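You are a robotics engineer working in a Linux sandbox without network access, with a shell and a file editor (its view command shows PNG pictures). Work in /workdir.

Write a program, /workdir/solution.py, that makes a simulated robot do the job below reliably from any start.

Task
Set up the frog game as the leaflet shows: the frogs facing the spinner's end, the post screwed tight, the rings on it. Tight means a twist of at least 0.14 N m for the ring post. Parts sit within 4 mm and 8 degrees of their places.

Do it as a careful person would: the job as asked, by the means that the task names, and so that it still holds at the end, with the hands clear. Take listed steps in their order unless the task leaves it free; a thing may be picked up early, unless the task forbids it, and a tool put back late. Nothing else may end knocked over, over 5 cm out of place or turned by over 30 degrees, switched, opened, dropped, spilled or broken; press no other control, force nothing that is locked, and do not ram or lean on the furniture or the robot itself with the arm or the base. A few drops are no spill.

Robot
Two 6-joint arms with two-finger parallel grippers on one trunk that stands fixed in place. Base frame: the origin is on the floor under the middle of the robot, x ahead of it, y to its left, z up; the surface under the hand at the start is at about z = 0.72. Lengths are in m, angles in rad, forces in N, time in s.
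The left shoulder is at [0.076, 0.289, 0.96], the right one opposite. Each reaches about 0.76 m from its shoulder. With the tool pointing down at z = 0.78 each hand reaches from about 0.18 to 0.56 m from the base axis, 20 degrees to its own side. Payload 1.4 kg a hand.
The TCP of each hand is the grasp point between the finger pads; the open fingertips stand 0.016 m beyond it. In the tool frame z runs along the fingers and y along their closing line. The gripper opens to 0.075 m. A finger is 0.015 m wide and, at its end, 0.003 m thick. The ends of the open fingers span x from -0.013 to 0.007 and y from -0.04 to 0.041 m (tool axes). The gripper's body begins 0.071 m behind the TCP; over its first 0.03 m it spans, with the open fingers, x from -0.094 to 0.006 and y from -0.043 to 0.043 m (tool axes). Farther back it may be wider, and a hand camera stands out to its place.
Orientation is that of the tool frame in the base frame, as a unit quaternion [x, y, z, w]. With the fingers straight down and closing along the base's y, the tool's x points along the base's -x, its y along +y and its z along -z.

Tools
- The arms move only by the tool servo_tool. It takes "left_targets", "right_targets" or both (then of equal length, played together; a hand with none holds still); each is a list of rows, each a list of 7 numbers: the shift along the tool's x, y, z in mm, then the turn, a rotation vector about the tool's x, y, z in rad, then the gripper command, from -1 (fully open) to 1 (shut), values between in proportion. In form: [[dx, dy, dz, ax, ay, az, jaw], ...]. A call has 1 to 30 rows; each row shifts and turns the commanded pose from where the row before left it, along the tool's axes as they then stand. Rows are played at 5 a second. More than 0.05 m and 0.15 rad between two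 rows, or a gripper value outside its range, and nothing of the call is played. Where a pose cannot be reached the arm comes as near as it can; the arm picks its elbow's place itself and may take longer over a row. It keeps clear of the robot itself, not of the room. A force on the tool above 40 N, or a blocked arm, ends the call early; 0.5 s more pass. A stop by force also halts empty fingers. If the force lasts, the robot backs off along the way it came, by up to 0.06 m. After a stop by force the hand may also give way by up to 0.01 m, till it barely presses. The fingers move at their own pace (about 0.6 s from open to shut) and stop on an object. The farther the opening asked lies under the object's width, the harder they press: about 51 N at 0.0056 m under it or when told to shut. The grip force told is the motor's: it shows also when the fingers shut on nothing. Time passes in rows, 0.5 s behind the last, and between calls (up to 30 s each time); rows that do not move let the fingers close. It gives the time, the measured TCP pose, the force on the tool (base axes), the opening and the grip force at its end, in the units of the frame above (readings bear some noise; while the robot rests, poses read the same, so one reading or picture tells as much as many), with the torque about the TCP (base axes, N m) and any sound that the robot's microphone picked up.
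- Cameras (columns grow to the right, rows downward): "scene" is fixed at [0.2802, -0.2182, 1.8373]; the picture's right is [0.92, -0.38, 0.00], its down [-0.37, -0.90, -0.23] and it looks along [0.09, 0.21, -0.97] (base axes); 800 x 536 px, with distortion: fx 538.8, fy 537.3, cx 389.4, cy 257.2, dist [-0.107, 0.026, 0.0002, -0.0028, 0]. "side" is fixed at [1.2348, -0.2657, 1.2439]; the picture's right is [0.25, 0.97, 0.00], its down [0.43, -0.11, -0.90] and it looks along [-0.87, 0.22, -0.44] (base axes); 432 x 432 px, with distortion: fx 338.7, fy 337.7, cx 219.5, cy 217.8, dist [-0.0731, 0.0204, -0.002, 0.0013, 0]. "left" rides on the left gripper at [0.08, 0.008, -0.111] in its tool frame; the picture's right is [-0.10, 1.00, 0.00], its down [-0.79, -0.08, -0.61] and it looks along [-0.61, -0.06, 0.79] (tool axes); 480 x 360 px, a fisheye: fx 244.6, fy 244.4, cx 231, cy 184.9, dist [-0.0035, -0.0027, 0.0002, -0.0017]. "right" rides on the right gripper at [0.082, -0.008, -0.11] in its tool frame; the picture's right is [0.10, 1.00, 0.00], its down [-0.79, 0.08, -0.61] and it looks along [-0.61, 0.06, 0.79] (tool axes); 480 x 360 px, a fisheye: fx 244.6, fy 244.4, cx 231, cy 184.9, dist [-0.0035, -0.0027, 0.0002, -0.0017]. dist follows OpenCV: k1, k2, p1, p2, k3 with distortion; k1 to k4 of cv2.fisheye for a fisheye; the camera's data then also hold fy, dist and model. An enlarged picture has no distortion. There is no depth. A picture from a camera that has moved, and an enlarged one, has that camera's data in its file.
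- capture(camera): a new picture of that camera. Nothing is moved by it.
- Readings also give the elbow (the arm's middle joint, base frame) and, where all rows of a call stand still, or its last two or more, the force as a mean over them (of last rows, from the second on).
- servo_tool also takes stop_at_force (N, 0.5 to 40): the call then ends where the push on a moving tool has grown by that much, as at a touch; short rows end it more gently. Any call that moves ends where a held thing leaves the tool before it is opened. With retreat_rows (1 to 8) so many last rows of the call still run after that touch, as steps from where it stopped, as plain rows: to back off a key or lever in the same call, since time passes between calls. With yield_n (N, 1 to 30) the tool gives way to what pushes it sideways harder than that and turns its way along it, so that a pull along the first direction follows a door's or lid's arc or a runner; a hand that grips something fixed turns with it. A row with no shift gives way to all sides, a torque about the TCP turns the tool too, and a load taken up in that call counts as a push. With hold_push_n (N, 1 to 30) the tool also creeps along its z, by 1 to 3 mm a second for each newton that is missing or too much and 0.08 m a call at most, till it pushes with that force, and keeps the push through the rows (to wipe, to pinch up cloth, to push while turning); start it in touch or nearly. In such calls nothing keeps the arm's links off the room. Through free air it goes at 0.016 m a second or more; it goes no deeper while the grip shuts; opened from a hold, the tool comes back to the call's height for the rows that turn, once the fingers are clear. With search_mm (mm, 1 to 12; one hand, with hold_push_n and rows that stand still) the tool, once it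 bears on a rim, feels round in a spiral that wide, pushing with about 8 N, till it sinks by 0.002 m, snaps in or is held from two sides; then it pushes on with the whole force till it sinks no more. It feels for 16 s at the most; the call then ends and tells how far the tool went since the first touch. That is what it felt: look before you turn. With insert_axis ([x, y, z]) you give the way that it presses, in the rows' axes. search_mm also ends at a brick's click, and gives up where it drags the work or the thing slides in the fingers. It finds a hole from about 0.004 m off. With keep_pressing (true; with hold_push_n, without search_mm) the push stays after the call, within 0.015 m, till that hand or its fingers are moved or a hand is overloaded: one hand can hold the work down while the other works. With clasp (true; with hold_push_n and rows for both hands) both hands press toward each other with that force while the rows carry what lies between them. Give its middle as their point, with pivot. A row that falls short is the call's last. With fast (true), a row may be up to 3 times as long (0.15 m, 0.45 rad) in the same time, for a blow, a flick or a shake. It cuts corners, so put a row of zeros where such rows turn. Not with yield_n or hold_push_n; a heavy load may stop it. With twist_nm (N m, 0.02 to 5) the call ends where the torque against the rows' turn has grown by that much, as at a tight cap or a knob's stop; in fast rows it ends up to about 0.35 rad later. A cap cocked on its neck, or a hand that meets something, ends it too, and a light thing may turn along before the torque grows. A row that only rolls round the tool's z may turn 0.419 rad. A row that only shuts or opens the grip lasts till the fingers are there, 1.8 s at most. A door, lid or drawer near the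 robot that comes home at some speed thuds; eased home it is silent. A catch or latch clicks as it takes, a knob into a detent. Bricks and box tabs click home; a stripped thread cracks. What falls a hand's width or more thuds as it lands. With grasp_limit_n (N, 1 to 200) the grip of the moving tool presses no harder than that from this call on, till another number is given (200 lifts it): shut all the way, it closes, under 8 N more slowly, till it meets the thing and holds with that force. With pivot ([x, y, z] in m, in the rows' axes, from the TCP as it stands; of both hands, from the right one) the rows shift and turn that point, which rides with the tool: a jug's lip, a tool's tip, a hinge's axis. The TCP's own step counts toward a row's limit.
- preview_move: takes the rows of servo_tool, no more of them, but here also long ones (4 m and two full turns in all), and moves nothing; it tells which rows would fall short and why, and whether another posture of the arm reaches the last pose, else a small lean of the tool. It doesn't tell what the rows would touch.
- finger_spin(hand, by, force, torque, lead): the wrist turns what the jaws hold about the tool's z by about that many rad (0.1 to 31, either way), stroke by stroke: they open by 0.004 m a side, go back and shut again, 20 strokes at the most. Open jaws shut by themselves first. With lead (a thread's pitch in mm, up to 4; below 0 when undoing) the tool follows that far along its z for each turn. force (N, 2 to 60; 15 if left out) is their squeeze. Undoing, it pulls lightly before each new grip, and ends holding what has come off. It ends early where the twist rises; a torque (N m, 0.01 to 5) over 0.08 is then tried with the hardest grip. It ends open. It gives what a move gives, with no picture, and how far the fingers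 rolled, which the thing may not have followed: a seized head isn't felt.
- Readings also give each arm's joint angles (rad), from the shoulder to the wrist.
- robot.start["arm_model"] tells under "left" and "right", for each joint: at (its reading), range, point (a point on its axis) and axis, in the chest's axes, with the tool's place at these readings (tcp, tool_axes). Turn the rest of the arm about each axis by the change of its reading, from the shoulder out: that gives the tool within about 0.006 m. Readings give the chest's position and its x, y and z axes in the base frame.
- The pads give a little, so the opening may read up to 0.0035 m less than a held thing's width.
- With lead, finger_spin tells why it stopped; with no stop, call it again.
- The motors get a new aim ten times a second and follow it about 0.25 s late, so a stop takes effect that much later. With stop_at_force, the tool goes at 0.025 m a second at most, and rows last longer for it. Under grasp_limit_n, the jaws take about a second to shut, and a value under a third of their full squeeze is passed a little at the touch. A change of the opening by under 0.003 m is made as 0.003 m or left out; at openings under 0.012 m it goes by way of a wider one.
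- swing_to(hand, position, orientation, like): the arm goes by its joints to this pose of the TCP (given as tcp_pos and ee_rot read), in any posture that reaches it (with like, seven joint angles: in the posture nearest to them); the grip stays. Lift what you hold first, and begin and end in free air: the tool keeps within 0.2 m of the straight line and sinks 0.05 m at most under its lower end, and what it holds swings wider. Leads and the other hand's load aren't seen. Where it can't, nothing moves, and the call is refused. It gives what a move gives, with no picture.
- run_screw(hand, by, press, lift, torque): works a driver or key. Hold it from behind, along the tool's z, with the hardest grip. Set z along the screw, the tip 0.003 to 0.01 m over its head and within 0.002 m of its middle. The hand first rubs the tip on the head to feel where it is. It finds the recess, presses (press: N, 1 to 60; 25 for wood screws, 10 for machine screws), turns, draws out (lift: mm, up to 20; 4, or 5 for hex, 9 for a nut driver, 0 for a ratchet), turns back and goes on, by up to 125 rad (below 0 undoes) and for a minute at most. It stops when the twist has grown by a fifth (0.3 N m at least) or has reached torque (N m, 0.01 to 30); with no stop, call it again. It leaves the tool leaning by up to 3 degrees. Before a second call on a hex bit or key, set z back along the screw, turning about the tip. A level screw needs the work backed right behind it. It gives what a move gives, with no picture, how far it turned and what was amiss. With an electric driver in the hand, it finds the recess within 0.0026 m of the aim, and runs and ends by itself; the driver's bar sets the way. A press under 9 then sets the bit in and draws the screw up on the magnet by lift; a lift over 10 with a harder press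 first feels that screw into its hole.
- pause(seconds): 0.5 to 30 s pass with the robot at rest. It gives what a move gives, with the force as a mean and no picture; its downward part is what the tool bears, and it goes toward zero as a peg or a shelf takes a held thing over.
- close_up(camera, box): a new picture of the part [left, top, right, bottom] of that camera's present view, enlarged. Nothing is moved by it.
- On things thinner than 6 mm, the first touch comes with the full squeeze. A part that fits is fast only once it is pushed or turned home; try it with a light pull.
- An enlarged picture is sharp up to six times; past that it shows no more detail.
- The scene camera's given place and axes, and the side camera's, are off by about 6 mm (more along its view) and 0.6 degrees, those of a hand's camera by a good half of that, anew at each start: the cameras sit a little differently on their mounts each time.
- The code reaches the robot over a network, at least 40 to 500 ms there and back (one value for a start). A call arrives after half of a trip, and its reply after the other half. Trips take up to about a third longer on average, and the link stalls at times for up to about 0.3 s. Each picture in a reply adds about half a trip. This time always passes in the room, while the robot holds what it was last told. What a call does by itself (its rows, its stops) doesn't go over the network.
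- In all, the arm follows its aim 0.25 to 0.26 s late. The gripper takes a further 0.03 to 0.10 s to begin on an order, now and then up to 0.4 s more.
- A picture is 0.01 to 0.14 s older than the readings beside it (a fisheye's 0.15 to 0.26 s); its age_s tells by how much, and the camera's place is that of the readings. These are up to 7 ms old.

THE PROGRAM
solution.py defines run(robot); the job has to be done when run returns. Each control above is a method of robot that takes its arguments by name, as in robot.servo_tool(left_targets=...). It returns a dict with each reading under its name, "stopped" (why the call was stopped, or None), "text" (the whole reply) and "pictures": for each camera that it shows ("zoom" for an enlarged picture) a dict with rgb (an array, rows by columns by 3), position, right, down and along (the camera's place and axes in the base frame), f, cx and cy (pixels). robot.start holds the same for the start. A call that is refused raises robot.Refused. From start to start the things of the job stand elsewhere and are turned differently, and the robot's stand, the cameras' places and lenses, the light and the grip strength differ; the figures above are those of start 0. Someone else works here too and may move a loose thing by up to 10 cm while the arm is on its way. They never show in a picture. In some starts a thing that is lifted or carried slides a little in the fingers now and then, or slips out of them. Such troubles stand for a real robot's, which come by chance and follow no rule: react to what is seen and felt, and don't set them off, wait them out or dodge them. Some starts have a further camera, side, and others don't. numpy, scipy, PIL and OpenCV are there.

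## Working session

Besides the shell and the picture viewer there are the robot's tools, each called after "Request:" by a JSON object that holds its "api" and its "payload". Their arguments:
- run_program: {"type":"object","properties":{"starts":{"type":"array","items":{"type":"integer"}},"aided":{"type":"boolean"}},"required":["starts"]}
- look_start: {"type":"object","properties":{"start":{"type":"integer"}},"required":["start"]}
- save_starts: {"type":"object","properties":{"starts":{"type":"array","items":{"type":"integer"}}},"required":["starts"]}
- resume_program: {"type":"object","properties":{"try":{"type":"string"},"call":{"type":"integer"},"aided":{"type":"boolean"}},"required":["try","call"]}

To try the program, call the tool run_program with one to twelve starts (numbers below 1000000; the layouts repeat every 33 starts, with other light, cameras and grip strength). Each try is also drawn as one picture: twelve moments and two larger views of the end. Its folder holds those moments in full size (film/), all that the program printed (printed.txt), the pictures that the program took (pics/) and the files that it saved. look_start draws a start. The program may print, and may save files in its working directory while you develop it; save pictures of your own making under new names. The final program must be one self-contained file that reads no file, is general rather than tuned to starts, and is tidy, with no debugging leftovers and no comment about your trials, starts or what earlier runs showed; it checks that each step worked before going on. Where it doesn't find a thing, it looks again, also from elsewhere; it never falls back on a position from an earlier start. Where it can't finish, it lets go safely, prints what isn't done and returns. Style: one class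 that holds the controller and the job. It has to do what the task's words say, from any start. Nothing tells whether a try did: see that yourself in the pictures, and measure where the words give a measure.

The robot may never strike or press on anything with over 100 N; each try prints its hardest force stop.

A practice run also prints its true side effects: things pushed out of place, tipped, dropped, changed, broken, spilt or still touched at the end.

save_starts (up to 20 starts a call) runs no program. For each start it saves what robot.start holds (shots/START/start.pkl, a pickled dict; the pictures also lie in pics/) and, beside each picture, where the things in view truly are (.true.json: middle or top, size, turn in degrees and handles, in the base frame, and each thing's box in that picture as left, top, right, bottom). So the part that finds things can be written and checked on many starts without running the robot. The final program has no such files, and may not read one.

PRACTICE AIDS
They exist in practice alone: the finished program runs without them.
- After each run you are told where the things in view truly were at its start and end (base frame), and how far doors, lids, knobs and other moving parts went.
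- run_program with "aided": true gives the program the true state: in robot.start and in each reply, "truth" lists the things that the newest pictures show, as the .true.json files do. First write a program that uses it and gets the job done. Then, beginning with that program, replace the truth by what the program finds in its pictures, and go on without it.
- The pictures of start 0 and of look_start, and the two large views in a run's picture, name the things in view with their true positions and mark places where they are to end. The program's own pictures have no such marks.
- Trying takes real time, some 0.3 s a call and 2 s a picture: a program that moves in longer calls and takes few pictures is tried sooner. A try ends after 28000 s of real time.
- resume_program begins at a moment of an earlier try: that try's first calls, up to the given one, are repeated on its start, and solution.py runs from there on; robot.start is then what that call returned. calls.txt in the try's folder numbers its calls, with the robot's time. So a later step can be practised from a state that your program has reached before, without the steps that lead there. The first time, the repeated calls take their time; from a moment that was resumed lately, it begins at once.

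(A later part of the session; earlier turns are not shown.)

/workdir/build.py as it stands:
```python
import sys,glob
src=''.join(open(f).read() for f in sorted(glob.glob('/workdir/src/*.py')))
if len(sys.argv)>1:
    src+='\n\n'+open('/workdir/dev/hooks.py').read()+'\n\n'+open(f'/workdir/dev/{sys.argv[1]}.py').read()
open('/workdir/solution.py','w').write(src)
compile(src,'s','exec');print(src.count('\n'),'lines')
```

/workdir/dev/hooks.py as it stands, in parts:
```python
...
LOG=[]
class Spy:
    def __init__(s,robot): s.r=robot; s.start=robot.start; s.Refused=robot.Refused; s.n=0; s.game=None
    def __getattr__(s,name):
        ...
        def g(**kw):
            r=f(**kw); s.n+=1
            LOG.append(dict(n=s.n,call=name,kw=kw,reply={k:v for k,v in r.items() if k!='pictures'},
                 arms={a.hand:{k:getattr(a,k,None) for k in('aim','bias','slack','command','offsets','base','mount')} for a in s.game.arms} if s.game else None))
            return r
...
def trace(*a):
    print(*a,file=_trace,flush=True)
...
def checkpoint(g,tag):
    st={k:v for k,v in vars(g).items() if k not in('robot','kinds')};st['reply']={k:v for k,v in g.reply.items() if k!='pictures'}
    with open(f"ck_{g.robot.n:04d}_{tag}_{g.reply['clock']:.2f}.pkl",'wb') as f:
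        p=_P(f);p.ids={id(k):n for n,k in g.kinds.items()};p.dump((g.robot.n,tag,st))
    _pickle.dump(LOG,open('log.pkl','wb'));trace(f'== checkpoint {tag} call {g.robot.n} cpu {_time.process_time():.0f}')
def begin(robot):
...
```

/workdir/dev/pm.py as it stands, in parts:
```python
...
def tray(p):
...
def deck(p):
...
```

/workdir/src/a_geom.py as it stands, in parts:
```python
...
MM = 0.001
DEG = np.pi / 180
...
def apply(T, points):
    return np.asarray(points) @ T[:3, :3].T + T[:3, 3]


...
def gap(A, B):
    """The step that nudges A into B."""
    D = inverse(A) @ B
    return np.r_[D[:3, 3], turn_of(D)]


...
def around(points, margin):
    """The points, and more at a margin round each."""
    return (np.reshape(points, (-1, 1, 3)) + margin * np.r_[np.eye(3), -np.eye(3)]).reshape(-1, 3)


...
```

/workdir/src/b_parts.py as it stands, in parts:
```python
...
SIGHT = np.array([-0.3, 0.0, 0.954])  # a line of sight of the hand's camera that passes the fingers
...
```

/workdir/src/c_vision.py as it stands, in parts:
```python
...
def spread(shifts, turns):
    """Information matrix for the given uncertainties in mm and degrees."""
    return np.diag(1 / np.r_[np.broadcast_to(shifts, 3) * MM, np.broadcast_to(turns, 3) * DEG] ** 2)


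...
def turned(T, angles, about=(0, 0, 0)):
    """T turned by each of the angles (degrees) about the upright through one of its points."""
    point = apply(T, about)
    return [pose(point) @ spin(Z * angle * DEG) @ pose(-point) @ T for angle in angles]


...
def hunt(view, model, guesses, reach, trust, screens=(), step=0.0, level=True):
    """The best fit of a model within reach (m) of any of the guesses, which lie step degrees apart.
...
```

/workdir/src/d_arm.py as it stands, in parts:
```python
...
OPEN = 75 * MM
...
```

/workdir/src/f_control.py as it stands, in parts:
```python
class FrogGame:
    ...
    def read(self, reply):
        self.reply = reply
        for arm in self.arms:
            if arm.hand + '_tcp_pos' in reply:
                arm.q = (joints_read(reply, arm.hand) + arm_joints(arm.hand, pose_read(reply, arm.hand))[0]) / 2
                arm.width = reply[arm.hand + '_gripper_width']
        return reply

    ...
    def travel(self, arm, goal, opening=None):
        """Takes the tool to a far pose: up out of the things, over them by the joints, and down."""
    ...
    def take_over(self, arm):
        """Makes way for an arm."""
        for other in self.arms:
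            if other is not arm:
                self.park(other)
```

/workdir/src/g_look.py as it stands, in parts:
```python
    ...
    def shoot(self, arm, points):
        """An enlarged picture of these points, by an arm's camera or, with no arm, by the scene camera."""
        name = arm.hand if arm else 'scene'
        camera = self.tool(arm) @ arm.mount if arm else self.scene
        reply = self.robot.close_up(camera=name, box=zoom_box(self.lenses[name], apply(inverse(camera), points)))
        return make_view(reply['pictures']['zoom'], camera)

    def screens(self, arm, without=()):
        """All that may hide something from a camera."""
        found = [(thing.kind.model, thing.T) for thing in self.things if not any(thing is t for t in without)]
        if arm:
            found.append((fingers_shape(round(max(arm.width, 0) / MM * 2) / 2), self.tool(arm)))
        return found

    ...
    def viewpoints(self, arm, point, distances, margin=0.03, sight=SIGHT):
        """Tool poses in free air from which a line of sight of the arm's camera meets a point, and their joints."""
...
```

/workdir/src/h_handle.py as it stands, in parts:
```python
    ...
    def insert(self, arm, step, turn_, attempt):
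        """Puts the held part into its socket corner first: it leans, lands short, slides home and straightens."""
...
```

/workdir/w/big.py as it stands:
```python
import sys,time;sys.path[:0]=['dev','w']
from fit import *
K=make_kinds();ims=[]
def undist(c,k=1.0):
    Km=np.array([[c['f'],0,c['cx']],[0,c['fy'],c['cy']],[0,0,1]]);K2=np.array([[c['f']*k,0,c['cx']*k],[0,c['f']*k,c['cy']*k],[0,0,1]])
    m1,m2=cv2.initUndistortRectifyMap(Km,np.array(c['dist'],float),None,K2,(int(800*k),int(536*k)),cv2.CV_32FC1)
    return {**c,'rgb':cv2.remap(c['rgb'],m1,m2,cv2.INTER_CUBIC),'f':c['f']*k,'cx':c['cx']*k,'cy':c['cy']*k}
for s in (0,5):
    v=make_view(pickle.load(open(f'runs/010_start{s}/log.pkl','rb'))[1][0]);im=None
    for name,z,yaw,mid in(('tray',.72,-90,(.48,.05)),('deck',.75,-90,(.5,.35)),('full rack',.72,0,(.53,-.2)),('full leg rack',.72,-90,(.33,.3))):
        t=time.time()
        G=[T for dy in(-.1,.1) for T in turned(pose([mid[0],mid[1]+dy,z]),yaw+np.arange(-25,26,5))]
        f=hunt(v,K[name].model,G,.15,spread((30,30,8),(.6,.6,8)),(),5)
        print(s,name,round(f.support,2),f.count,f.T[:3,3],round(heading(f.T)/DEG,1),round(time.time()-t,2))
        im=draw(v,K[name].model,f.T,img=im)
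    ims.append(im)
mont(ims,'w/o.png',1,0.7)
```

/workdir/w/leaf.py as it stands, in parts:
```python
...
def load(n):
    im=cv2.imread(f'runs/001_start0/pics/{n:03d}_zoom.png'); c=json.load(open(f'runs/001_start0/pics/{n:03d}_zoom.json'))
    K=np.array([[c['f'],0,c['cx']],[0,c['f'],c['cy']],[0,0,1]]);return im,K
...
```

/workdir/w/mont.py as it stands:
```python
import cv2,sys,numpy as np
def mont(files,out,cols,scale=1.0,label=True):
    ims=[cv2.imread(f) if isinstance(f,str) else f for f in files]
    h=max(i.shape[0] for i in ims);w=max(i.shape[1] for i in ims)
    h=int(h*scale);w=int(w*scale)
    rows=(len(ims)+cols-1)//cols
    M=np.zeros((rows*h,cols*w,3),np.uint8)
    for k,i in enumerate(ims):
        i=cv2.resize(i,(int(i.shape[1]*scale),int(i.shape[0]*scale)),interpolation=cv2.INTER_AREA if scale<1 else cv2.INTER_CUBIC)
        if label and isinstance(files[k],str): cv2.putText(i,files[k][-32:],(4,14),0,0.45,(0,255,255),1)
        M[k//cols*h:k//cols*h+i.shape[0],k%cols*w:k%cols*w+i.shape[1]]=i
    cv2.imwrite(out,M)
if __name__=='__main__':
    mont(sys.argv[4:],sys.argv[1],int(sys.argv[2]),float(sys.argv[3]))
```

View /workdir/w/o.png

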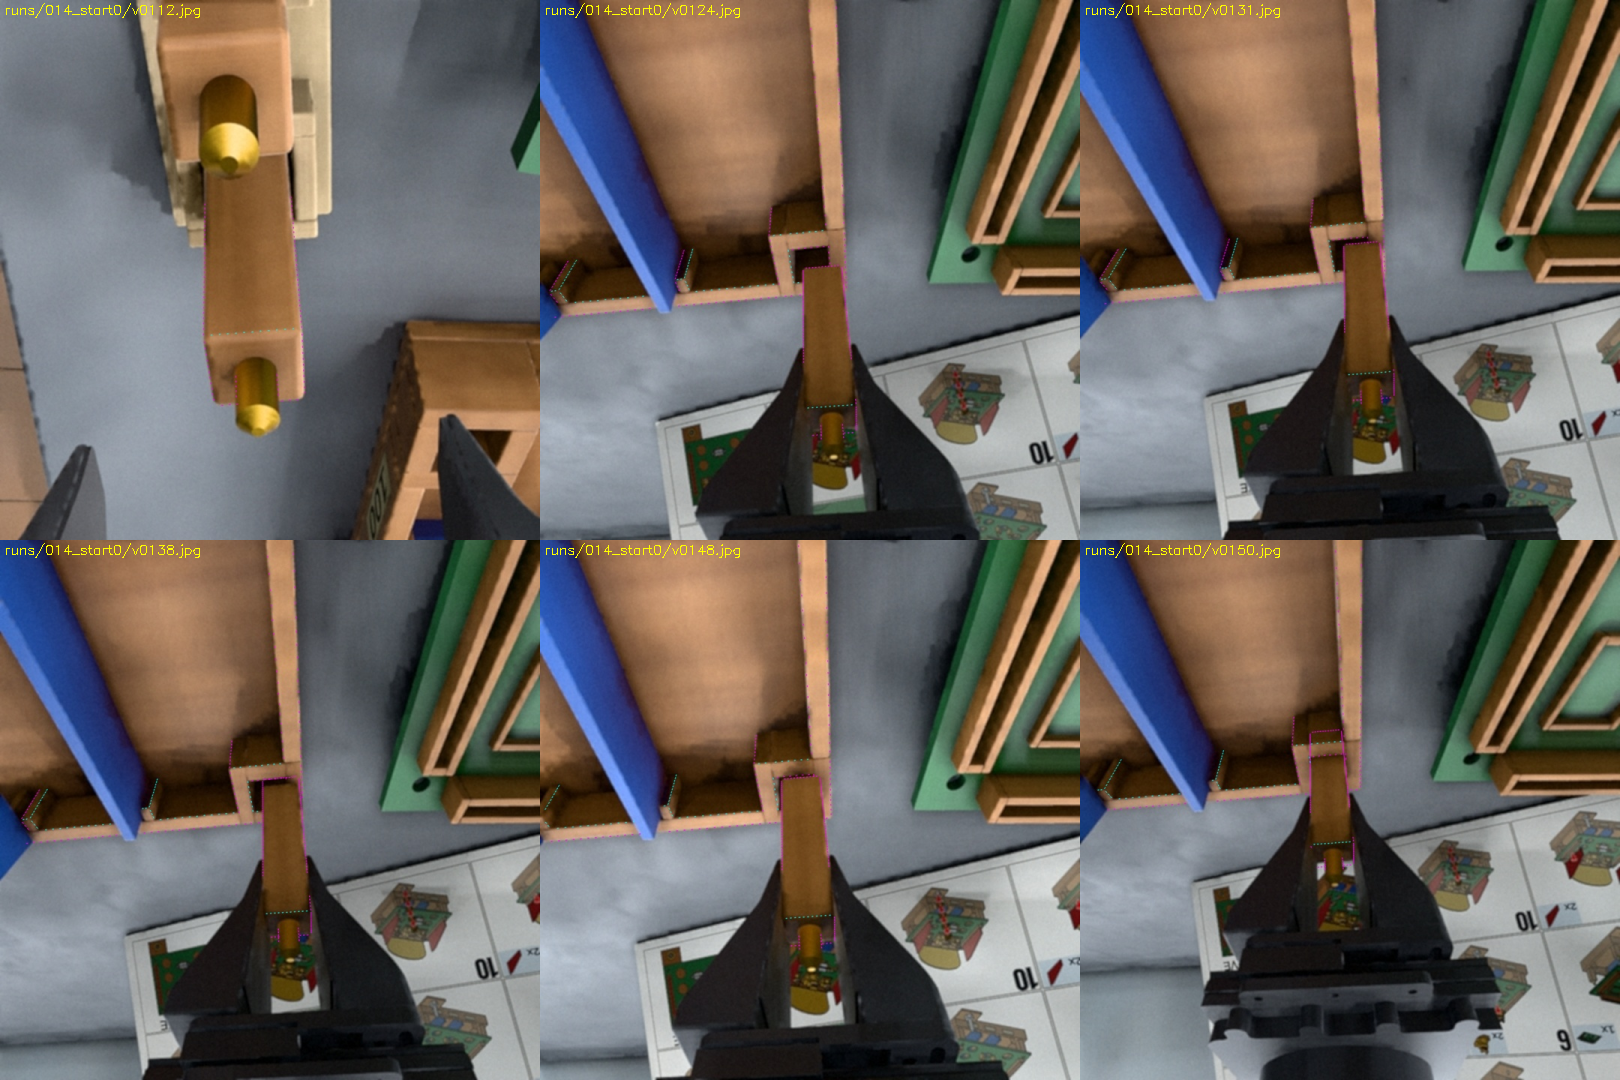

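View /workdir/start0/pics/000_scene.png

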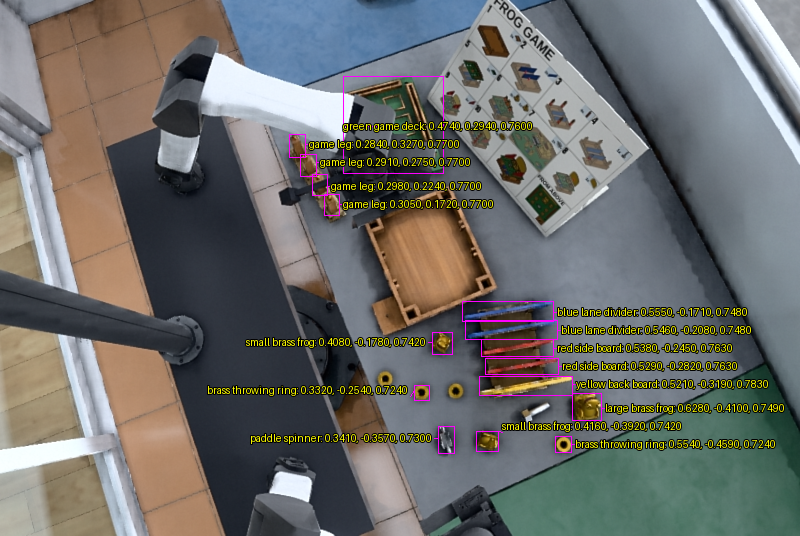

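```bash
cd /workdir && cat dev/fit.py dev/core.py; sed -n 1,74p dev/pm.py; ls runs; cat w/fit7.py | head -50
```

```text
import sys;sys.path.insert(0,'/workdir/dev');sys.path.insert(0,'/workdir/w')
from core import *
from scipy.spatial import cKDTree
from mont import mont
import pickle
def draw(view,model,T,screens=(),s=2,img=None,col=None,gamma=1):
    im=cv2.resize(view.rgb[...,::-1],None,fx=s,fy=s,interpolation=cv2.INTER_CUBIC) if img is None else img
    if gamma!=1: im=(255*(im/255.)**gamma).astype(np.uint8)
    e=seen_edges(view,model,T,screens)
    for uv,n,k in zip(e.uv,e.normal,e.kind):
        q=(uv+0.5)*s-0.5;t=n[::-1]*[1,-1]*1.2
        cv2.line(im,tuple(np.round((q-t)*16).astype(int)),tuple(np.round((q+t)*16).astype(int)),col or ((255,0,255) if k else (255,255,0)),1,cv2.LINE_AA,4)
    return im
def bundle(fn,p,free,groups,blurs=(6,4,3,2,1.5,1,1),sig=3.0,kinds=(0,1)):
    """groups: Record(T,prior,trust,pics=[Record(view,arg,pre(optional 4x4),screens)]); model=fn(p,arg); pose in camera = pre@T"""
    p=dict(p);p0=dict(p);n=len(free)
    for blur in blurs:
        cache={}
        def M(k,arg):
            if (k,arg) not in cache: cache[k,arg]=fn(p if k is None else {**p,k:p[k]+0.02},arg)
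            return cache[k,arg]
        data=[]
        for gi,g in enumerate(groups):
            for c in g.pics:
                T=getattr(c,'pre',np.eye(4))@g.T
                e=seen_edges(c.view,M(None,c.arg),T,getattr(c,'screens',()))
                if len(e.uv)<5:continue
                off,worth=edge_candidates(c.view,e,int(2.5*blur+2));worth=worth*np.isin(e.kind,kinds)[:,None];D=[]
                for k in free:
                    e2=seen_edges(c.view,M(k,c.arg),T,());d,i=cKDTree(np.c_[e2.uv,e2.normal*10]).query(np.c_[e.uv,e.normal*10])
                    D.append(np.where(d<0.8,np.sum((e2.uv[i]-e.uv)*e.normal,1),0)/0.02)
                J=np.zeros((len(off),n+6*len(groups)));J[:,:n]=np.array(D).T if n else 0;J[:,n+6*gi:n+6*gi+6]=edge_slopes(c.view,T,e.points,e.normal)
                data.append((J,off,worth,gi))
        J=np.concatenate([d[0] for d in data]);off=np.concatenate([d[1] for d in data]);worth=np.concatenate([d[2] for d in data])
        A0=np.zeros((J.shape[1],)*2);b0=np.zeros(J.shape[1]);A0[:n,:n]=np.eye(n)/sig**2;b0[:n]=[(p0[k]-p[k])/sig**2 for k in free]
        for gi,g in enumerate(groups):
            s=slice(n+6*gi,n+6*gi+6);A0[s,s]=g.trust;b0[s]=g.trust@gap(g.T,g.prior)
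        x=np.zeros(J.shape[1])
        for _ in range(6):
            miss=off-(J@x)[:,None];pull=worth*np.exp(-0.5*(miss/blur)**2);w=pull.sum(1)/(pull.sum(1)+0.15)/(1.0*max(1,blur))**2
            m=np.sum(pull*off,1)/(pull.sum(1)+1e-9);A=A0+(J.T*w)@J;x=np.linalg.solve(A,b0+J.T@(w*m))
        for k,v in zip(free,x):p[k]+=float(v)
        for gi,g in enumerate(groups):g.T=nudge(g.T,x[n+6*gi:n+6*gi+6])
    sd=np.sqrt(np.diag(np.linalg.inv(A)))
    sup=np.minimum(pull.max(1)/0.45,1);i=0;o=[]
    for d in data:o.append(round(float(sup[i:i+len(d[1])].mean()),2));i+=len(d[1])
    print(o);print(', '.join(f'{k}={p[k]:.2f}({s:.2f})' for k,s in zip(free,sd)))
    return p
def locate(view,m,T,reach=70,yaws=(-8,-4,0,4,8),scale=3,screens=(),trust=None):
    best=sorted([slide(view,m,nudge(T,np.array([0,0,0,0,0,y*DEG])),reach,scale,screens) for y in yaws],key=lambda b:-b[0])
    return max([refine(view,m,U,U,spread(20,4) if trust is None else trust,screens,(8,5,3,2,1,0.8)) for sc,U in best[:3]],key=lambda r:r.support)
import json,glob
def load_pic(png):
    p=json.load(open(png[:-4]+'.json'));p['rgb']=cv2.imread(png)[...,::-1].copy();return p
def load_view(f):
    d=pickle.load(open(f,'rb')) if isinstance(f,str) else f
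    v=make_view(dict(rgb=d['rgb'],f=d['f'],cx=d['centre'][0],cy=d['centre'][1]),d['camera']);v.d=d;return v
import glob as _g
exec(compile(''.join(open(_f).read() for _f in sorted(_g.glob('/workdir/src/*.py'))),'src','exec'))
def told(r,h): return pose_read(r,h)
np.set_printoptions(precision=3,suppress=True,linewidth=170)
# parametric models for measuring
import numpy as np,itertools,sys
exec(open('/workdir/src/a_geom.py').read());exec(open('/workdir/src/b_parts.py').read());exec(open('/workdir/src/c_vision.py').read())
SG=list(itertools.product((1,-1),(1,-1)))
TRAY=dict(W=120,D=100,H=36,wall=8,sx=103,sy=83,hole=19,sw=7.5,SH=36,lane=32.5,slot=7,rib=5,ribd=8,RH=36,floor=6,tab0=50,tab1=120,taby=-150,tabh=6,px=85,py=-127,pr=2.2,ph=16)
def tray(p):
    p=Record(**p);o=[]
    so=p.hole/2+p.sw
    for a,b in SG:o+=frame((a*p.sx,b*p.sy),(p.hole,p.hole),p.sw,(p.floor,p.SH),'wood',pitch=3)
    for s in(1,-1):
        o.append(box((s*p.W,s*(p.W-p.wall)),(-p.sy+so,p.sy-so),(p.floor,p.H),'wood',pitch=4))
        o.append(box((-p.sx+so,p.sx-so),(s*p.D,s*(p.D-p.wall)),(p.floor,p.H),'wood',pitch=4))
    for a,b in SG:
        for s in(1,-1):o.append(box((a*p.lane+s*p.slot/2,a*p.lane+s*(p.slot/2+p.rib)),(b*(p.D-p.wall),b*(p.D-p.wall-p.ribd)),(p.floor,p.RH),'wood'))
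    o.append(box((-p.W,p.W),(-p.D,p.D),(0,p.floor),'wood',pitch=4))
    o.append(box((p.tab0,p.tab1),(p.taby,-p.D),(0,p.tabh),'wood',pitch=3))
    o.append(rod((p.px,p.py,p.tabh),(p.px,p.py,p.ph),p.pr,'steel',pitch=0.7));o.append(rim((p.px,p.py,p.ph),p.pr,'steel'))
    return shape(o)
DECK=dict(W=120,D=100,T=8,cx=103,cy=83,cr=4.5,hx=60,hy1=-18,hy2=-66,hy0=-48,hr=16,hr0=16,Ly=36,Lw=46,Ld=52,fw=3,fh=6,Sx=60,Sy=40,Sw=32,Sd=36,rx=103,ry=0,rl=132,rs=7,rw=4,rh=16,by=85,bl=172,bh=16,bs=7,kx=20,kt=5,kw=9,kh=28,ks=3.5,kn=18,kc=3)
def deck(p):
    p=Record(**p);o=[box((-p.W,p.W),(-p.D,p.D),(-p.T,0),'green',bevel=0,pitch=4)]
    for a,b in SG:o.append(rim((a*p.cx,b*p.cy,0),-p.cr,'green'))
    for a in(1,-1):
        for y in(p.hy1,p.hy2):o.append(rim((a*p.hx,y,0),-p.hr,'green',pitch=3))
        o+=frame((a*p.Sx,p.Sy),(p.Sw,p.Sd),p.fw,(0,p.fh),'wood',pitch=3)
        o+=frame((a*p.rx,p.ry),(p.rs,p.rl),p.rw,(0,p.rh),'wood',pitch=4)
        xs=(a*(p.kx-p.kt/2),a*(p.kx+p.kt/2))
        o.append(box(xs,(p.hy0-p.kw,p.hy0+p.kw),(0,p.kn),'brass',bevel=0.3))
        for s in(1,-1):o.append(block([(x,p.hy0+s*y,z) for x in xs for y,z in((p.ks,p.kn),(p.kw,p.kn),(p.kw,p.kh),(p.ks+p.kc,p.kh),(p.ks,p.kh-4))],'brass',bevel=0.3))
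    o.append(rim((0,p.hy0,0),-p.hr0,'green',pitch=3))
    o+=frame((0,p.Ly),(p.Lw,p.Ld),p.fw,(0,p.fh),'wood',pitch=3)
    o+=frame((0,p.by),(p.bl,p.bs),p.rw,(0,p.bh),'wood',pitch=4)
    return shape(o)
def draw(view,model,T,screens=(),s=2,img=None,col=None):
    im=cv2.resize(view.rgb[...,::-1],None,fx=s,fy=s,interpolation=cv2.INTER_CUBIC) if img is None else img
    e=seen_edges(view,model,T,screens)
    for uv,n,k in zip(e.uv,e.normal,e.kind):
        q=(uv+0.5)*s-0.5;t=n[::-1]*[1,-1]*1.5
        cv2.line(im,tuple(np.round((q-t)*16).astype(int)),tuple(np.round((q+t)*16).astype(int)),col or ((255,0,255) if k else (255,255,0)),1,cv2.LINE_AA,4)
    return im
from scipy.spatial import cKDTree
def fitparams(fn,p,free,obs,iters=4,blurs=(2,1),sig=3.0,trust=None,verbose=True):
    """obs: list of Record(view,T,screens)"""
    p=dict(p);p0=dict(p)
    for it in range(iters):
        m=fn(p);ms=[fn({**p,k:p[k]+0.05}) for k in free]
        A=np.eye(len(free))/sig**2;b=np.array([(p0[k]-p[k]) for k in free])/sig**2;sup=[]
        for o in obs:
            tr=o.trust if hasattr(o,'trust') else spread(50,10)
            bl=blurs if it<iters-2 else (1,0.8)
            r=refine(o.view,m,o.T,getattr(o,'prior',o.T),tr,o.screens,bl[:1] if it<iters-2 else bl);o.T=r.T;sup.append(round(r.support,2))
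            if r.count<8:continue
            e=r.edges;uv=project(o.view,apply(o.T,e.points));D=[]
            for mm in ms:
                e2=seen_edges(o.view,mm,o.T,());d,i=cKDTree(np.c_[e2.uv,e2.normal*10]).query(np.c_[uv,e.normal*10])
                x=np.sum((e2.uv[i]-uv)*e.normal,1);D.append(np.where(d<1.0,x,0))
            e2=seen_edges(o.view,m,o.T,());d,i=cKDTree(np.c_[e2.uv,e2.normal*10]).query(np.c_[uv,e.normal*10]);x0=np.where(d<1,np.sum((e2.uv[i]-uv)*e.normal,1),0)
            D=(np.array(D).T-x0[:,None])/0.05;D[d>=0.5]=0
            lim=2.2*o.view.f/e.depth[:,None]*MM;D=np.where(np.abs(D)>lim,0,D)
            J=edge_slopes(o.view,o.T,e.points,e.normal);w=r.weight/1.5**2
            Hjj=(J.T*w)@J+tr;Hdj=(D.T*w)@J
            A+=(D.T*w)@D-Hdj@np.linalg.solve(Hjj,Hdj.T);b+=D.T@(w*r.miss)-Hdj@np.linalg.solve(Hjj,J.T@(w*r.miss)+tr@gap(o.T,getattr(o,'prior',o.T)))
        d=np.linalg.solve(A,b)
        for k,x in zip(free,d):p[k]+=float(np.clip(x*1.3,-2,2))
    sd=np.sqrt(np.diag(np.linalg.inv(A)))
    if verbose:print(sup);print(', '.join(f'{k}={p[k]:.2f}({s:.2f})' for k,s in zip(free,sd)))
    return p
def locate(view,m,T,reach=60,yaws=(0,),scale=3,screens=(),trust=None):
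    best=[]
    for y in yaws:
        best.append(slide(view,m,nudge(T,np.array([0,0,0,0,0,y*DEG])),reach,scale,screens))
    best.sort(key=lambda b:-b[0]);rs=[]
    for sc,U in best[:3]: rs.append(refine(view,m,U,U,spread(20,5) if trust is None else trust,screens,(8,5,3,2,1,0.8)))
    return max(rs,key=lambda r:r.support)
001_start0
003_start0
004_start0
005_start0
006_start0
006_start10
006_start6
007_start0
008_start1
008_start6
009_start1
010_start0
010_start5
011_start0
012_start1
012_start10
012_start11
012_start2
012_start3
012_start4
012_start5
012_start6
012_start7
012_start8
012_start9
013_start0
014_start0
import sys;sys.path[:0]=['dev','w']
from core import *
from pm import locate,draw
import pickle
log=pickle.load(open('runs/007_start0/log.pkl','rb'));m=tray_shape();h='right';M=mount_told(h)
T0=pose((0.438,-0.005,0.72),turn(-Z*np.pi/2));dq=np.array([-0.268,0.124,1.008,3.428,0.058,6.563])*DEG;dm=np.array([-1,3.2,1.3,0,0,0])*MM
first=None
for e in log:
    if e['cam']!=h:continue
    v=make_view(e['pic']);q=arm_joints(h,v.told@inverse(M))[0];C=nudge(arm_chain(h,q+dq)[0]@M,dm)
    r=locate(v,m,inverse(C)@T0,reach=20) if first is None else refine(v,m,inverse(C)@T0@off,inverse(C)@T0,spread(30,10),blurs=(4,2,1,.8,.7))
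    Tt=T0@inverse(r.T)@inverse(M);Tr=v.told@inverse(M);p=np.array(e['read'][h+'_tcp_pos'])
    if first is None:first=Tt,Tr,p;off=inverse(T0)@C@r.T;cv2.imwrite('w/m2.png',draw(v,m,r.T))
    print(e['tag'][1],'read',((p-first[2])*1000).round(1),'cam',((Tr-first[1])[:3,3]*1000).round(1),'true',((Tt-first[0])[:3,3]*1000).round(1),'rot',(turn_of(Tt@inverse(first[0]))/DEG).round(2),np.round(e['read'][h+'_contact_force'],0),round(r.support,2))
a=log[-1]['pic']['rgb'][...,::-1];b=cv2.imread('runs/001_start0/pics/008_zoom.png');cv2.imwrite('w/m1.png',np.hstack([a,b]))
```

```bash
cd /workdir && grep -l "leg" w/*.py; ls runs/001_start0 runs/001_start0/pics | head -60; grep -n -i "leg" w/parts1.py w/parts2.py w/big.py | cut -c1-260 | head -20
```

```text
w/big.py
w/feas.py
w/parts2.py
runs/001_start0:
calls.txt
film
film.png
pics
printed.txt
solution.py

runs/001_start0/pics:
000_left.json
000_left.png
000_right.json
000_right.png
000_scene.json
000_scene.png
000_side.json
000_side.png
001_zoom.json
001_zoom.png
002_zoom.json
002_zoom.png
003_zoom.json
003_zoom.png
004_zoom.json
004_zoom.png
005_zoom.json
005_zoom.png
006_zoom.json
006_zoom.png
007_zoom.json
007_zoom.png
008_zoom.json
008_zoom.png
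009_zoom.json
009_zoom.png
010_zoom.json
010_zoom.png
w/parts2.py:43:def legs(p,a=None):
w/parts2.py:48:job(legs,dict(bx=104,by=20,hole=19,w=5,H=25,h=80,k=86,r=4,tip=2),pose([0.2945,0.2495,0.72],turn(Z*-82*DEG)),(30,31),reach=70,scale=3,yaws=(-8,-4,0,4,8))
w/big.py:10:    for name,z,yaw,mid in(('tray',.72,-90,(.48,.05)),('deck',.75,-90,(.5,.35)),('full rack',.72,0,(.53,-.2)),('full leg rack',.72,-90,(.33,.3))):
```

```bash
cd /workdir && cat > dev/p5.py <<'EOF'
def views(g,arm,thing,point,radius,count,dist,tag):
    g.take_over(arm)
    tools,joints=g.viewpoints(arm,point,dist)
    dirs=tools[:,:3,:3]@SIGHT
    chosen=[int(np.argmax(dirs[:,2]))]
    while len(chosen)<count:
        chosen.append(int(np.argmax(np.min(np.linalg.norm(dirs[:,None]-dirs[chosen],axis=2),axis=1))))
    for k in chosen:
        g.travel(arm,tools[k],OPEN)
        view=g.shoot(arm,around(point,radius))
        fit=hunt(view,thing.kind.model,turned(thing.T,(-3,0,3)),0.02,spread(10,1.5),g.screens(arm,[t for t in g.things if t is thing or t.kind.name in('leg','leg rack')]),3,level=False)
        g.note(tag,view,thing.kind.model,fit,dir=dirs[k],off=gap(thing.T,fit.T)/([MM]*3+[DEG]*3))
def run(robot):
    g,tag=begin(robot)
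    try:
        L,R=g.arms
        rack=[t for t in g.things if t.kind.name=='leg rack'][0]
        full=Record(kind=g.kinds['full leg rack'],T=rack.T)
        views(g,R,g.tray,apply(g.tray.T,(0.085,-0.11,0.02)),0.06,4,(0.2,0.22),'stud')
        views(g,L,full,apply(rack.T,(0.04,0,0.05)),0.075,5,(0.21,0.24),'legs')
        views(g,L,g.tray,apply(g.tray.T,(-0.07,-0.06,0.02)),0.07,4,(0.2,0.22),'tray')
        views(g,L,g.deck,apply(g.deck.T,(0,-0.03,0.01)),0.07,4,(0.2,0.22),'deck')
        views(g,L,g.deck,apply(g.deck.T,(0.05,0.04,0.01)),0.08,3,(0.2,0.22),'deck')
    except RuntimeError as e: print('FAILED',e);trace(_tb.format_exc())
    finally:_pickle.dump(LOG,open('log.pkl','wb'))
EOF
python3 build.py p5
```

```text
1699 lines
```

Request:
{"api": "resume_program", "payload": {"try": "013_start0", "call": 33}}

```text
start 0: the program crashed; ended at 67 s after 0 calls; force stops 0; side effects: none; picture: runs/015_start0/film.png
truly, at the start (base frame, m): green game deck middle [0.474, 0.294, 0.76], turned -96.0 degrees; blue lane divider middle [0.555, -0.171, 0.748], turned -13.0 degrees; red side board middle [0.538, -0.245, 0.763], turned -13.0 degrees; blue lane divider middle [0.546, -0.208, 0.748], turned -13.0 degrees; red side board middle [0.529, -0.282, 0.763], turned -13.0 degrees; yellow back board middle [0.521, -0.319, 0.783], turned -13.0 degrees; game leg middle [0.284, 0.327, 0.77], turned -82.0 degrees; game leg middle [0.291, 0.275, 0.77], turned -82.0 degrees; game leg middle [0.298, 0.224, 0.77], turned -82.0 degrees; game leg middle [0.305, 0.172, 0.77], turned -82.0 degrees; large brass frog middle [0.628, -0.41, 0.749], turned 162.0 degrees; small brass frog middle [0.416, -0.392, 0.742], turned 47.0 degrees; small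 brass frog middle [0.408, -0.178, 0.742], turned -52.0 degrees; paddle spinner middle [0.341, -0.357, 0.73], turned -96.0 degrees; brass throwing ring middle [0.332, -0.254, 0.724], turned -20.0 degrees; brass throwing ring middle [0.554, -0.459, 0.724], turned -103.0 degrees
truly, at the end (base frame, m): green game deck middle [0.474, 0.294, 0.76], turned -96.0 degrees; blue lane divider middle [0.555, -0.171, 0.748], turned -13.0 degrees; red side board middle [0.538, -0.245, 0.763], turned -13.0 degrees; blue lane divider middle [0.546, -0.208, 0.748], turned -13.0 degrees; red side board middle [0.529, -0.282, 0.763], turned -13.0 degrees; yellow back board middle [0.521, -0.319, 0.783], turned -13.0 degrees; game leg middle [0.284, 0.327, 0.77], turned -82.0 degrees; game leg middle [0.291, 0.275, 0.77], turned -82.0 degrees; game leg middle [0.298, 0.224, 0.77], turned -82.0 degrees; game leg middle [0.305, 0.172, 0.77], turned -82.0 degrees; large brass frog middle [0.628, -0.41, 0.749], turned 162.0 degrees; small brass frog middle [0.416, -0.392, 0.742], turned 47.0 degrees; small brass frog middle [0.408, -0.178, 0.742], turned -52.0 degrees; paddle spinner middle [0.341, -0.357, 0.73], turned -96.0 degrees; brass throwing ring middle [0.332, -0.254, 0.724], turned -20.0 degrees; brass throwing ring middle [0.554, -0.459, 0.724], turned -103.0 degrees
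Traceback (most recent call last):
  File "solution.py", line 1688, in run
    g,tag=begin(robot)
          ~~~~~^^^^^^^
  File "solution.py", line 1667, in begin
    f=sorted(_glob.glob(f'/workdir/runs/*_start{s}*/ck_*_{clock:.2f}.pkl'))[-1]
      ~~~~~~~~~~~~~~~~~~~~~~~~~~~~~~~~~~~~~~~~~~~~~~~~~~~~~~~~~~~~~~~~~~~~~^^^^
IndexError: list index out of range
```

```bash
cd /workdir && python3 - <<'EOF'
s=open('dev/hooks.py').read()
s=s.replace("""        f=sorted(_glob.glob(f'/workdir/runs/*_start{s}*/ck_*_{clock:.2f}.pkl'))[-1]
""","""        f=min(sorted(_glob.glob(f'/workdir/runs/*_start{s}/ck_*.pkl'))[::-1],key=lambda f:abs(float(f[:-4].split('_')[-1])-clock))
        assert abs(float(f[:-4].split('_')[-1])-clock)<1.0,(f,clock)
""")
s=s.replace("""            r=f(**kw); s.n+=1
""","""            r=f(**kw); s.n+=1; s.clock=r.get('clock',s.clock)
""").replace("s.n=0; s.game=None","s.n=0; s.game=None; s.clock=robot.start.get('clock',0)")
s=s.replace("""_{tag}_{g.reply['clock']:.2f}.pkl""","""_{tag}_{g.robot.clock:.2f}.pkl""")
open('dev/hooks.py','w').write(s)
EOF
python3 build.py p5
```

```text
1700 lines
```

Request:
{"api": "resume_program", "payload": {"try": "013_start0", "call": 33}}

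```text
start 0: the program ran to its end; ended at 149 s after 46 calls; force stops 0; side effects: none; picture: runs/016_start0/film.png
truly, at the start (base frame, m): green game deck middle [0.474, 0.294, 0.76], turned -96.0 degrees; blue lane divider middle [0.555, -0.171, 0.748], turned -13.0 degrees; red side board middle [0.538, -0.245, 0.763], turned -13.0 degrees; blue lane divider middle [0.546, -0.208, 0.748], turned -13.0 degrees; red side board middle [0.529, -0.282, 0.763], turned -13.0 degrees; yellow back board middle [0.521, -0.319, 0.783], turned -13.0 degrees; game leg middle [0.284, 0.327, 0.77], turned -82.0 degrees; game leg middle [0.291, 0.275, 0.77], turned -82.0 degrees; game leg middle [0.298, 0.224, 0.77], turned -82.0 degrees; game leg middle [0.305, 0.172, 0.77], turned -82.0 degrees; large brass frog middle [0.628, -0.41, 0.749], turned 162.0 degrees; small brass frog middle [0.416, -0.392, 0.742], turned 47.0 degrees; small brass frog middle [0.408, -0.178, 0.742], turned -52.0 degrees; paddle spinner middle [0.341, -0.357, 0.73], turned -96.0 degrees; brass throwing ring middle [0.332, -0.254, 0.724], turned -20.0 degrees; brass throwing ring middle [0.554, -0.459, 0.724], turned -103.0 degrees
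truly, at the end (base frame, m): green game deck middle [0.474, 0.294, 0.76], turned -96.0 degrees; blue lane divider middle [0.555, -0.171, 0.748], turned -13.0 degrees; red side board middle [0.538, -0.245, 0.763], turned -13.0 degrees; blue lane divider middle [0.546, -0.208, 0.748], turned -13.0 degrees; red side board middle [0.529, -0.282, 0.763], turned -13.0 degrees; yellow back board middle [0.521, -0.319, 0.783], turned -13.0 degrees; game leg middle [0.284, 0.327, 0.77], turned -82.0 degrees; game leg middle [0.291, 0.275, 0.77], turned -82.0 degrees; game leg middle [0.298, 0.224, 0.77], turned -82.0 degrees; game leg middle [0.305, 0.172, 0.77], turned -82.0 degrees; large brass frog middle [0.628, -0.41, 0.749], turned 162.0 degrees; small brass frog middle [0.416, -0.392, 0.742], turned 47.0 degrees; small brass frog middle [0.408, -0.178, 0.742], turned -52.0 degrees; paddle spinner middle [0.341, -0.357, 0.73], turned -96.0 degrees; brass throwing ring middle [0.332, -0.254, 0.724], turned -20.0 degrees; brass throwing ring middle [0.554, -0.459, 0.724], turned -103.0 degrees
```

```bash
cd /workdir && cat runs/016_start0/trace.txt | cut -c1-200; python3 - <<'EOF'
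import sys;sys.path.insert(0,'dev')
from fit import *
fs=sorted(glob.glob('runs/016_start0/v*.pkl'))
mont([pickle.load(open(f,'rb'))['rgb'][...,::-1].copy() for f in fs[:13]],'w/o.png',4,0.85)
EOF
```

```text
resumed /workdir/runs/013_start0/ck_0033_0_66.80.pkl
[35 72s] stud sup=0.79 n=271 sh=0.30 dir=[ 0.79  0.1  -0.6 ] off=[-1.87 -0.39  3.15  0.59  0.75 -0.05]
[37 78s] stud sup=0.83 n=360 sh=0.42 dir=[-0.32  0.57 -0.75] off=[-1.21 -1.43  0.68  0.24  0.66  0.05]
[39 85s] stud sup=0.93 n=221 sh=0.25 dir=[ 0.13 -0.27 -0.95] off=[-1.17 -2.63 -1.45 -0.35  0.08  0.46]
[41 90s] stud sup=0.64 n=542 sh=0.57 dir=[ 0.33  0.72 -0.6 ] off=[-2.72 -0.91 -0.49  0.11  0.26  0.24]
[44 100s] legs sup=0.82 n=489 sh=0.63 dir=[ 0.18 -0.77 -0.61] off=[ 0.89 -2.97 -7.7   0.34  0.16  0.1 ]
[46 105s] legs sup=0.80 n=744 sh=0.66 dir=[ 0.31  0.58 -0.75] off=[ 0.37  0.   -9.42  1.26 -0.5  -1.09]
[48 112s] legs sup=0.80 n=304 sh=0.47 dir=[-0.09 -0.09 -0.99] off=[-3.59 -7.91 -4.28 -1.28  0.29 -0.07]
[50 117s] legs sup=0.87 n=528 sh=0.64 dir=[ 0.52 -0.07 -0.85] off=[ 1.27 -6.22 -8.93 -0.2  -0.52  0.44]
[52 120s] legs sup=0.64 n=877 sh=0.75 dir=[ 0.19 -0.39 -0.9 ] off=[  3.48 -12.13  -9.14  -1.92  -1.54   0.76]
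[54 122s] tray sup=0.81 n=472 sh=0.49 dir=[ 0.35 -0.72 -0.6 ] off=[ 3.07 -9.41 -0.09 -0.78 -0.45  0.1 ]
[57 125s] tray sup=0.94 n=100 sh=0.11 dir=[ 0.33  0.57 -0.75] off=[ 1.1  -6.69  0.13 -0.95 -0.49  0.41]
[60 128s] tray sup=0.90 n=262 sh=0.28 dir=[-0.21 -0.21 -0.95] off=[ 3.24 -8.82  0.11 -0.95 -0.56  0.19]
[62 130s] tray sup=0.92 n=266 sh=0.29 dir=[ 0.79 -0.08 -0.6 ] off=[ 1.03 -7.89  0.06 -0.88 -0.48  0.41]
[65 133s] deck sup=0.81 n=296 sh=0.21 dir=[ 0.69 -0.4  -0.6 ] off=[ 0.36 -9.35 -4.19 -0.83 -0.26  0.42]
[68 139s] deck sup=1.00 n=24 sh=0.02 dir=[-0.04  0.66 -0.75] off=[ 2.84 -9.91 -2.82  0.32 -0.95 -0.6 ]
[70 141s] deck sup=0.94 n=84 sh=0.06 dir=[-0.06 -0.29 -0.95] off=[  4.4  -12.44   1.74   0.62  -1.2   -0.7 ]
[72 143s] deck sup=0.98 n=108 sh=0.07 dir=[ 0.7   0.37 -0.6 ] off=[ 2.33 -8.73 -5.37 -0.74 -0.53 -0.17]
[74 145s] deck sup=0.00 n=0 sh=0.00 dir=[ 0.63 -0.48 -0.6 ] off=[ 0.  0.  0.  0.  0. -3.]
[76 146s] deck sup=0.00 n=0 sh=0.00 dir=[ 0.04  0.66 -0.75] off=[ 0.  0.  0.  0.  0. -3.]
[79 149s] deck sup=1.00 n=11 sh=0.01 dir=[-0.09 -0.28 -0.95] off=[  3.9  -10.39  -1.35  -0.48  -1.56  -0.68]
```

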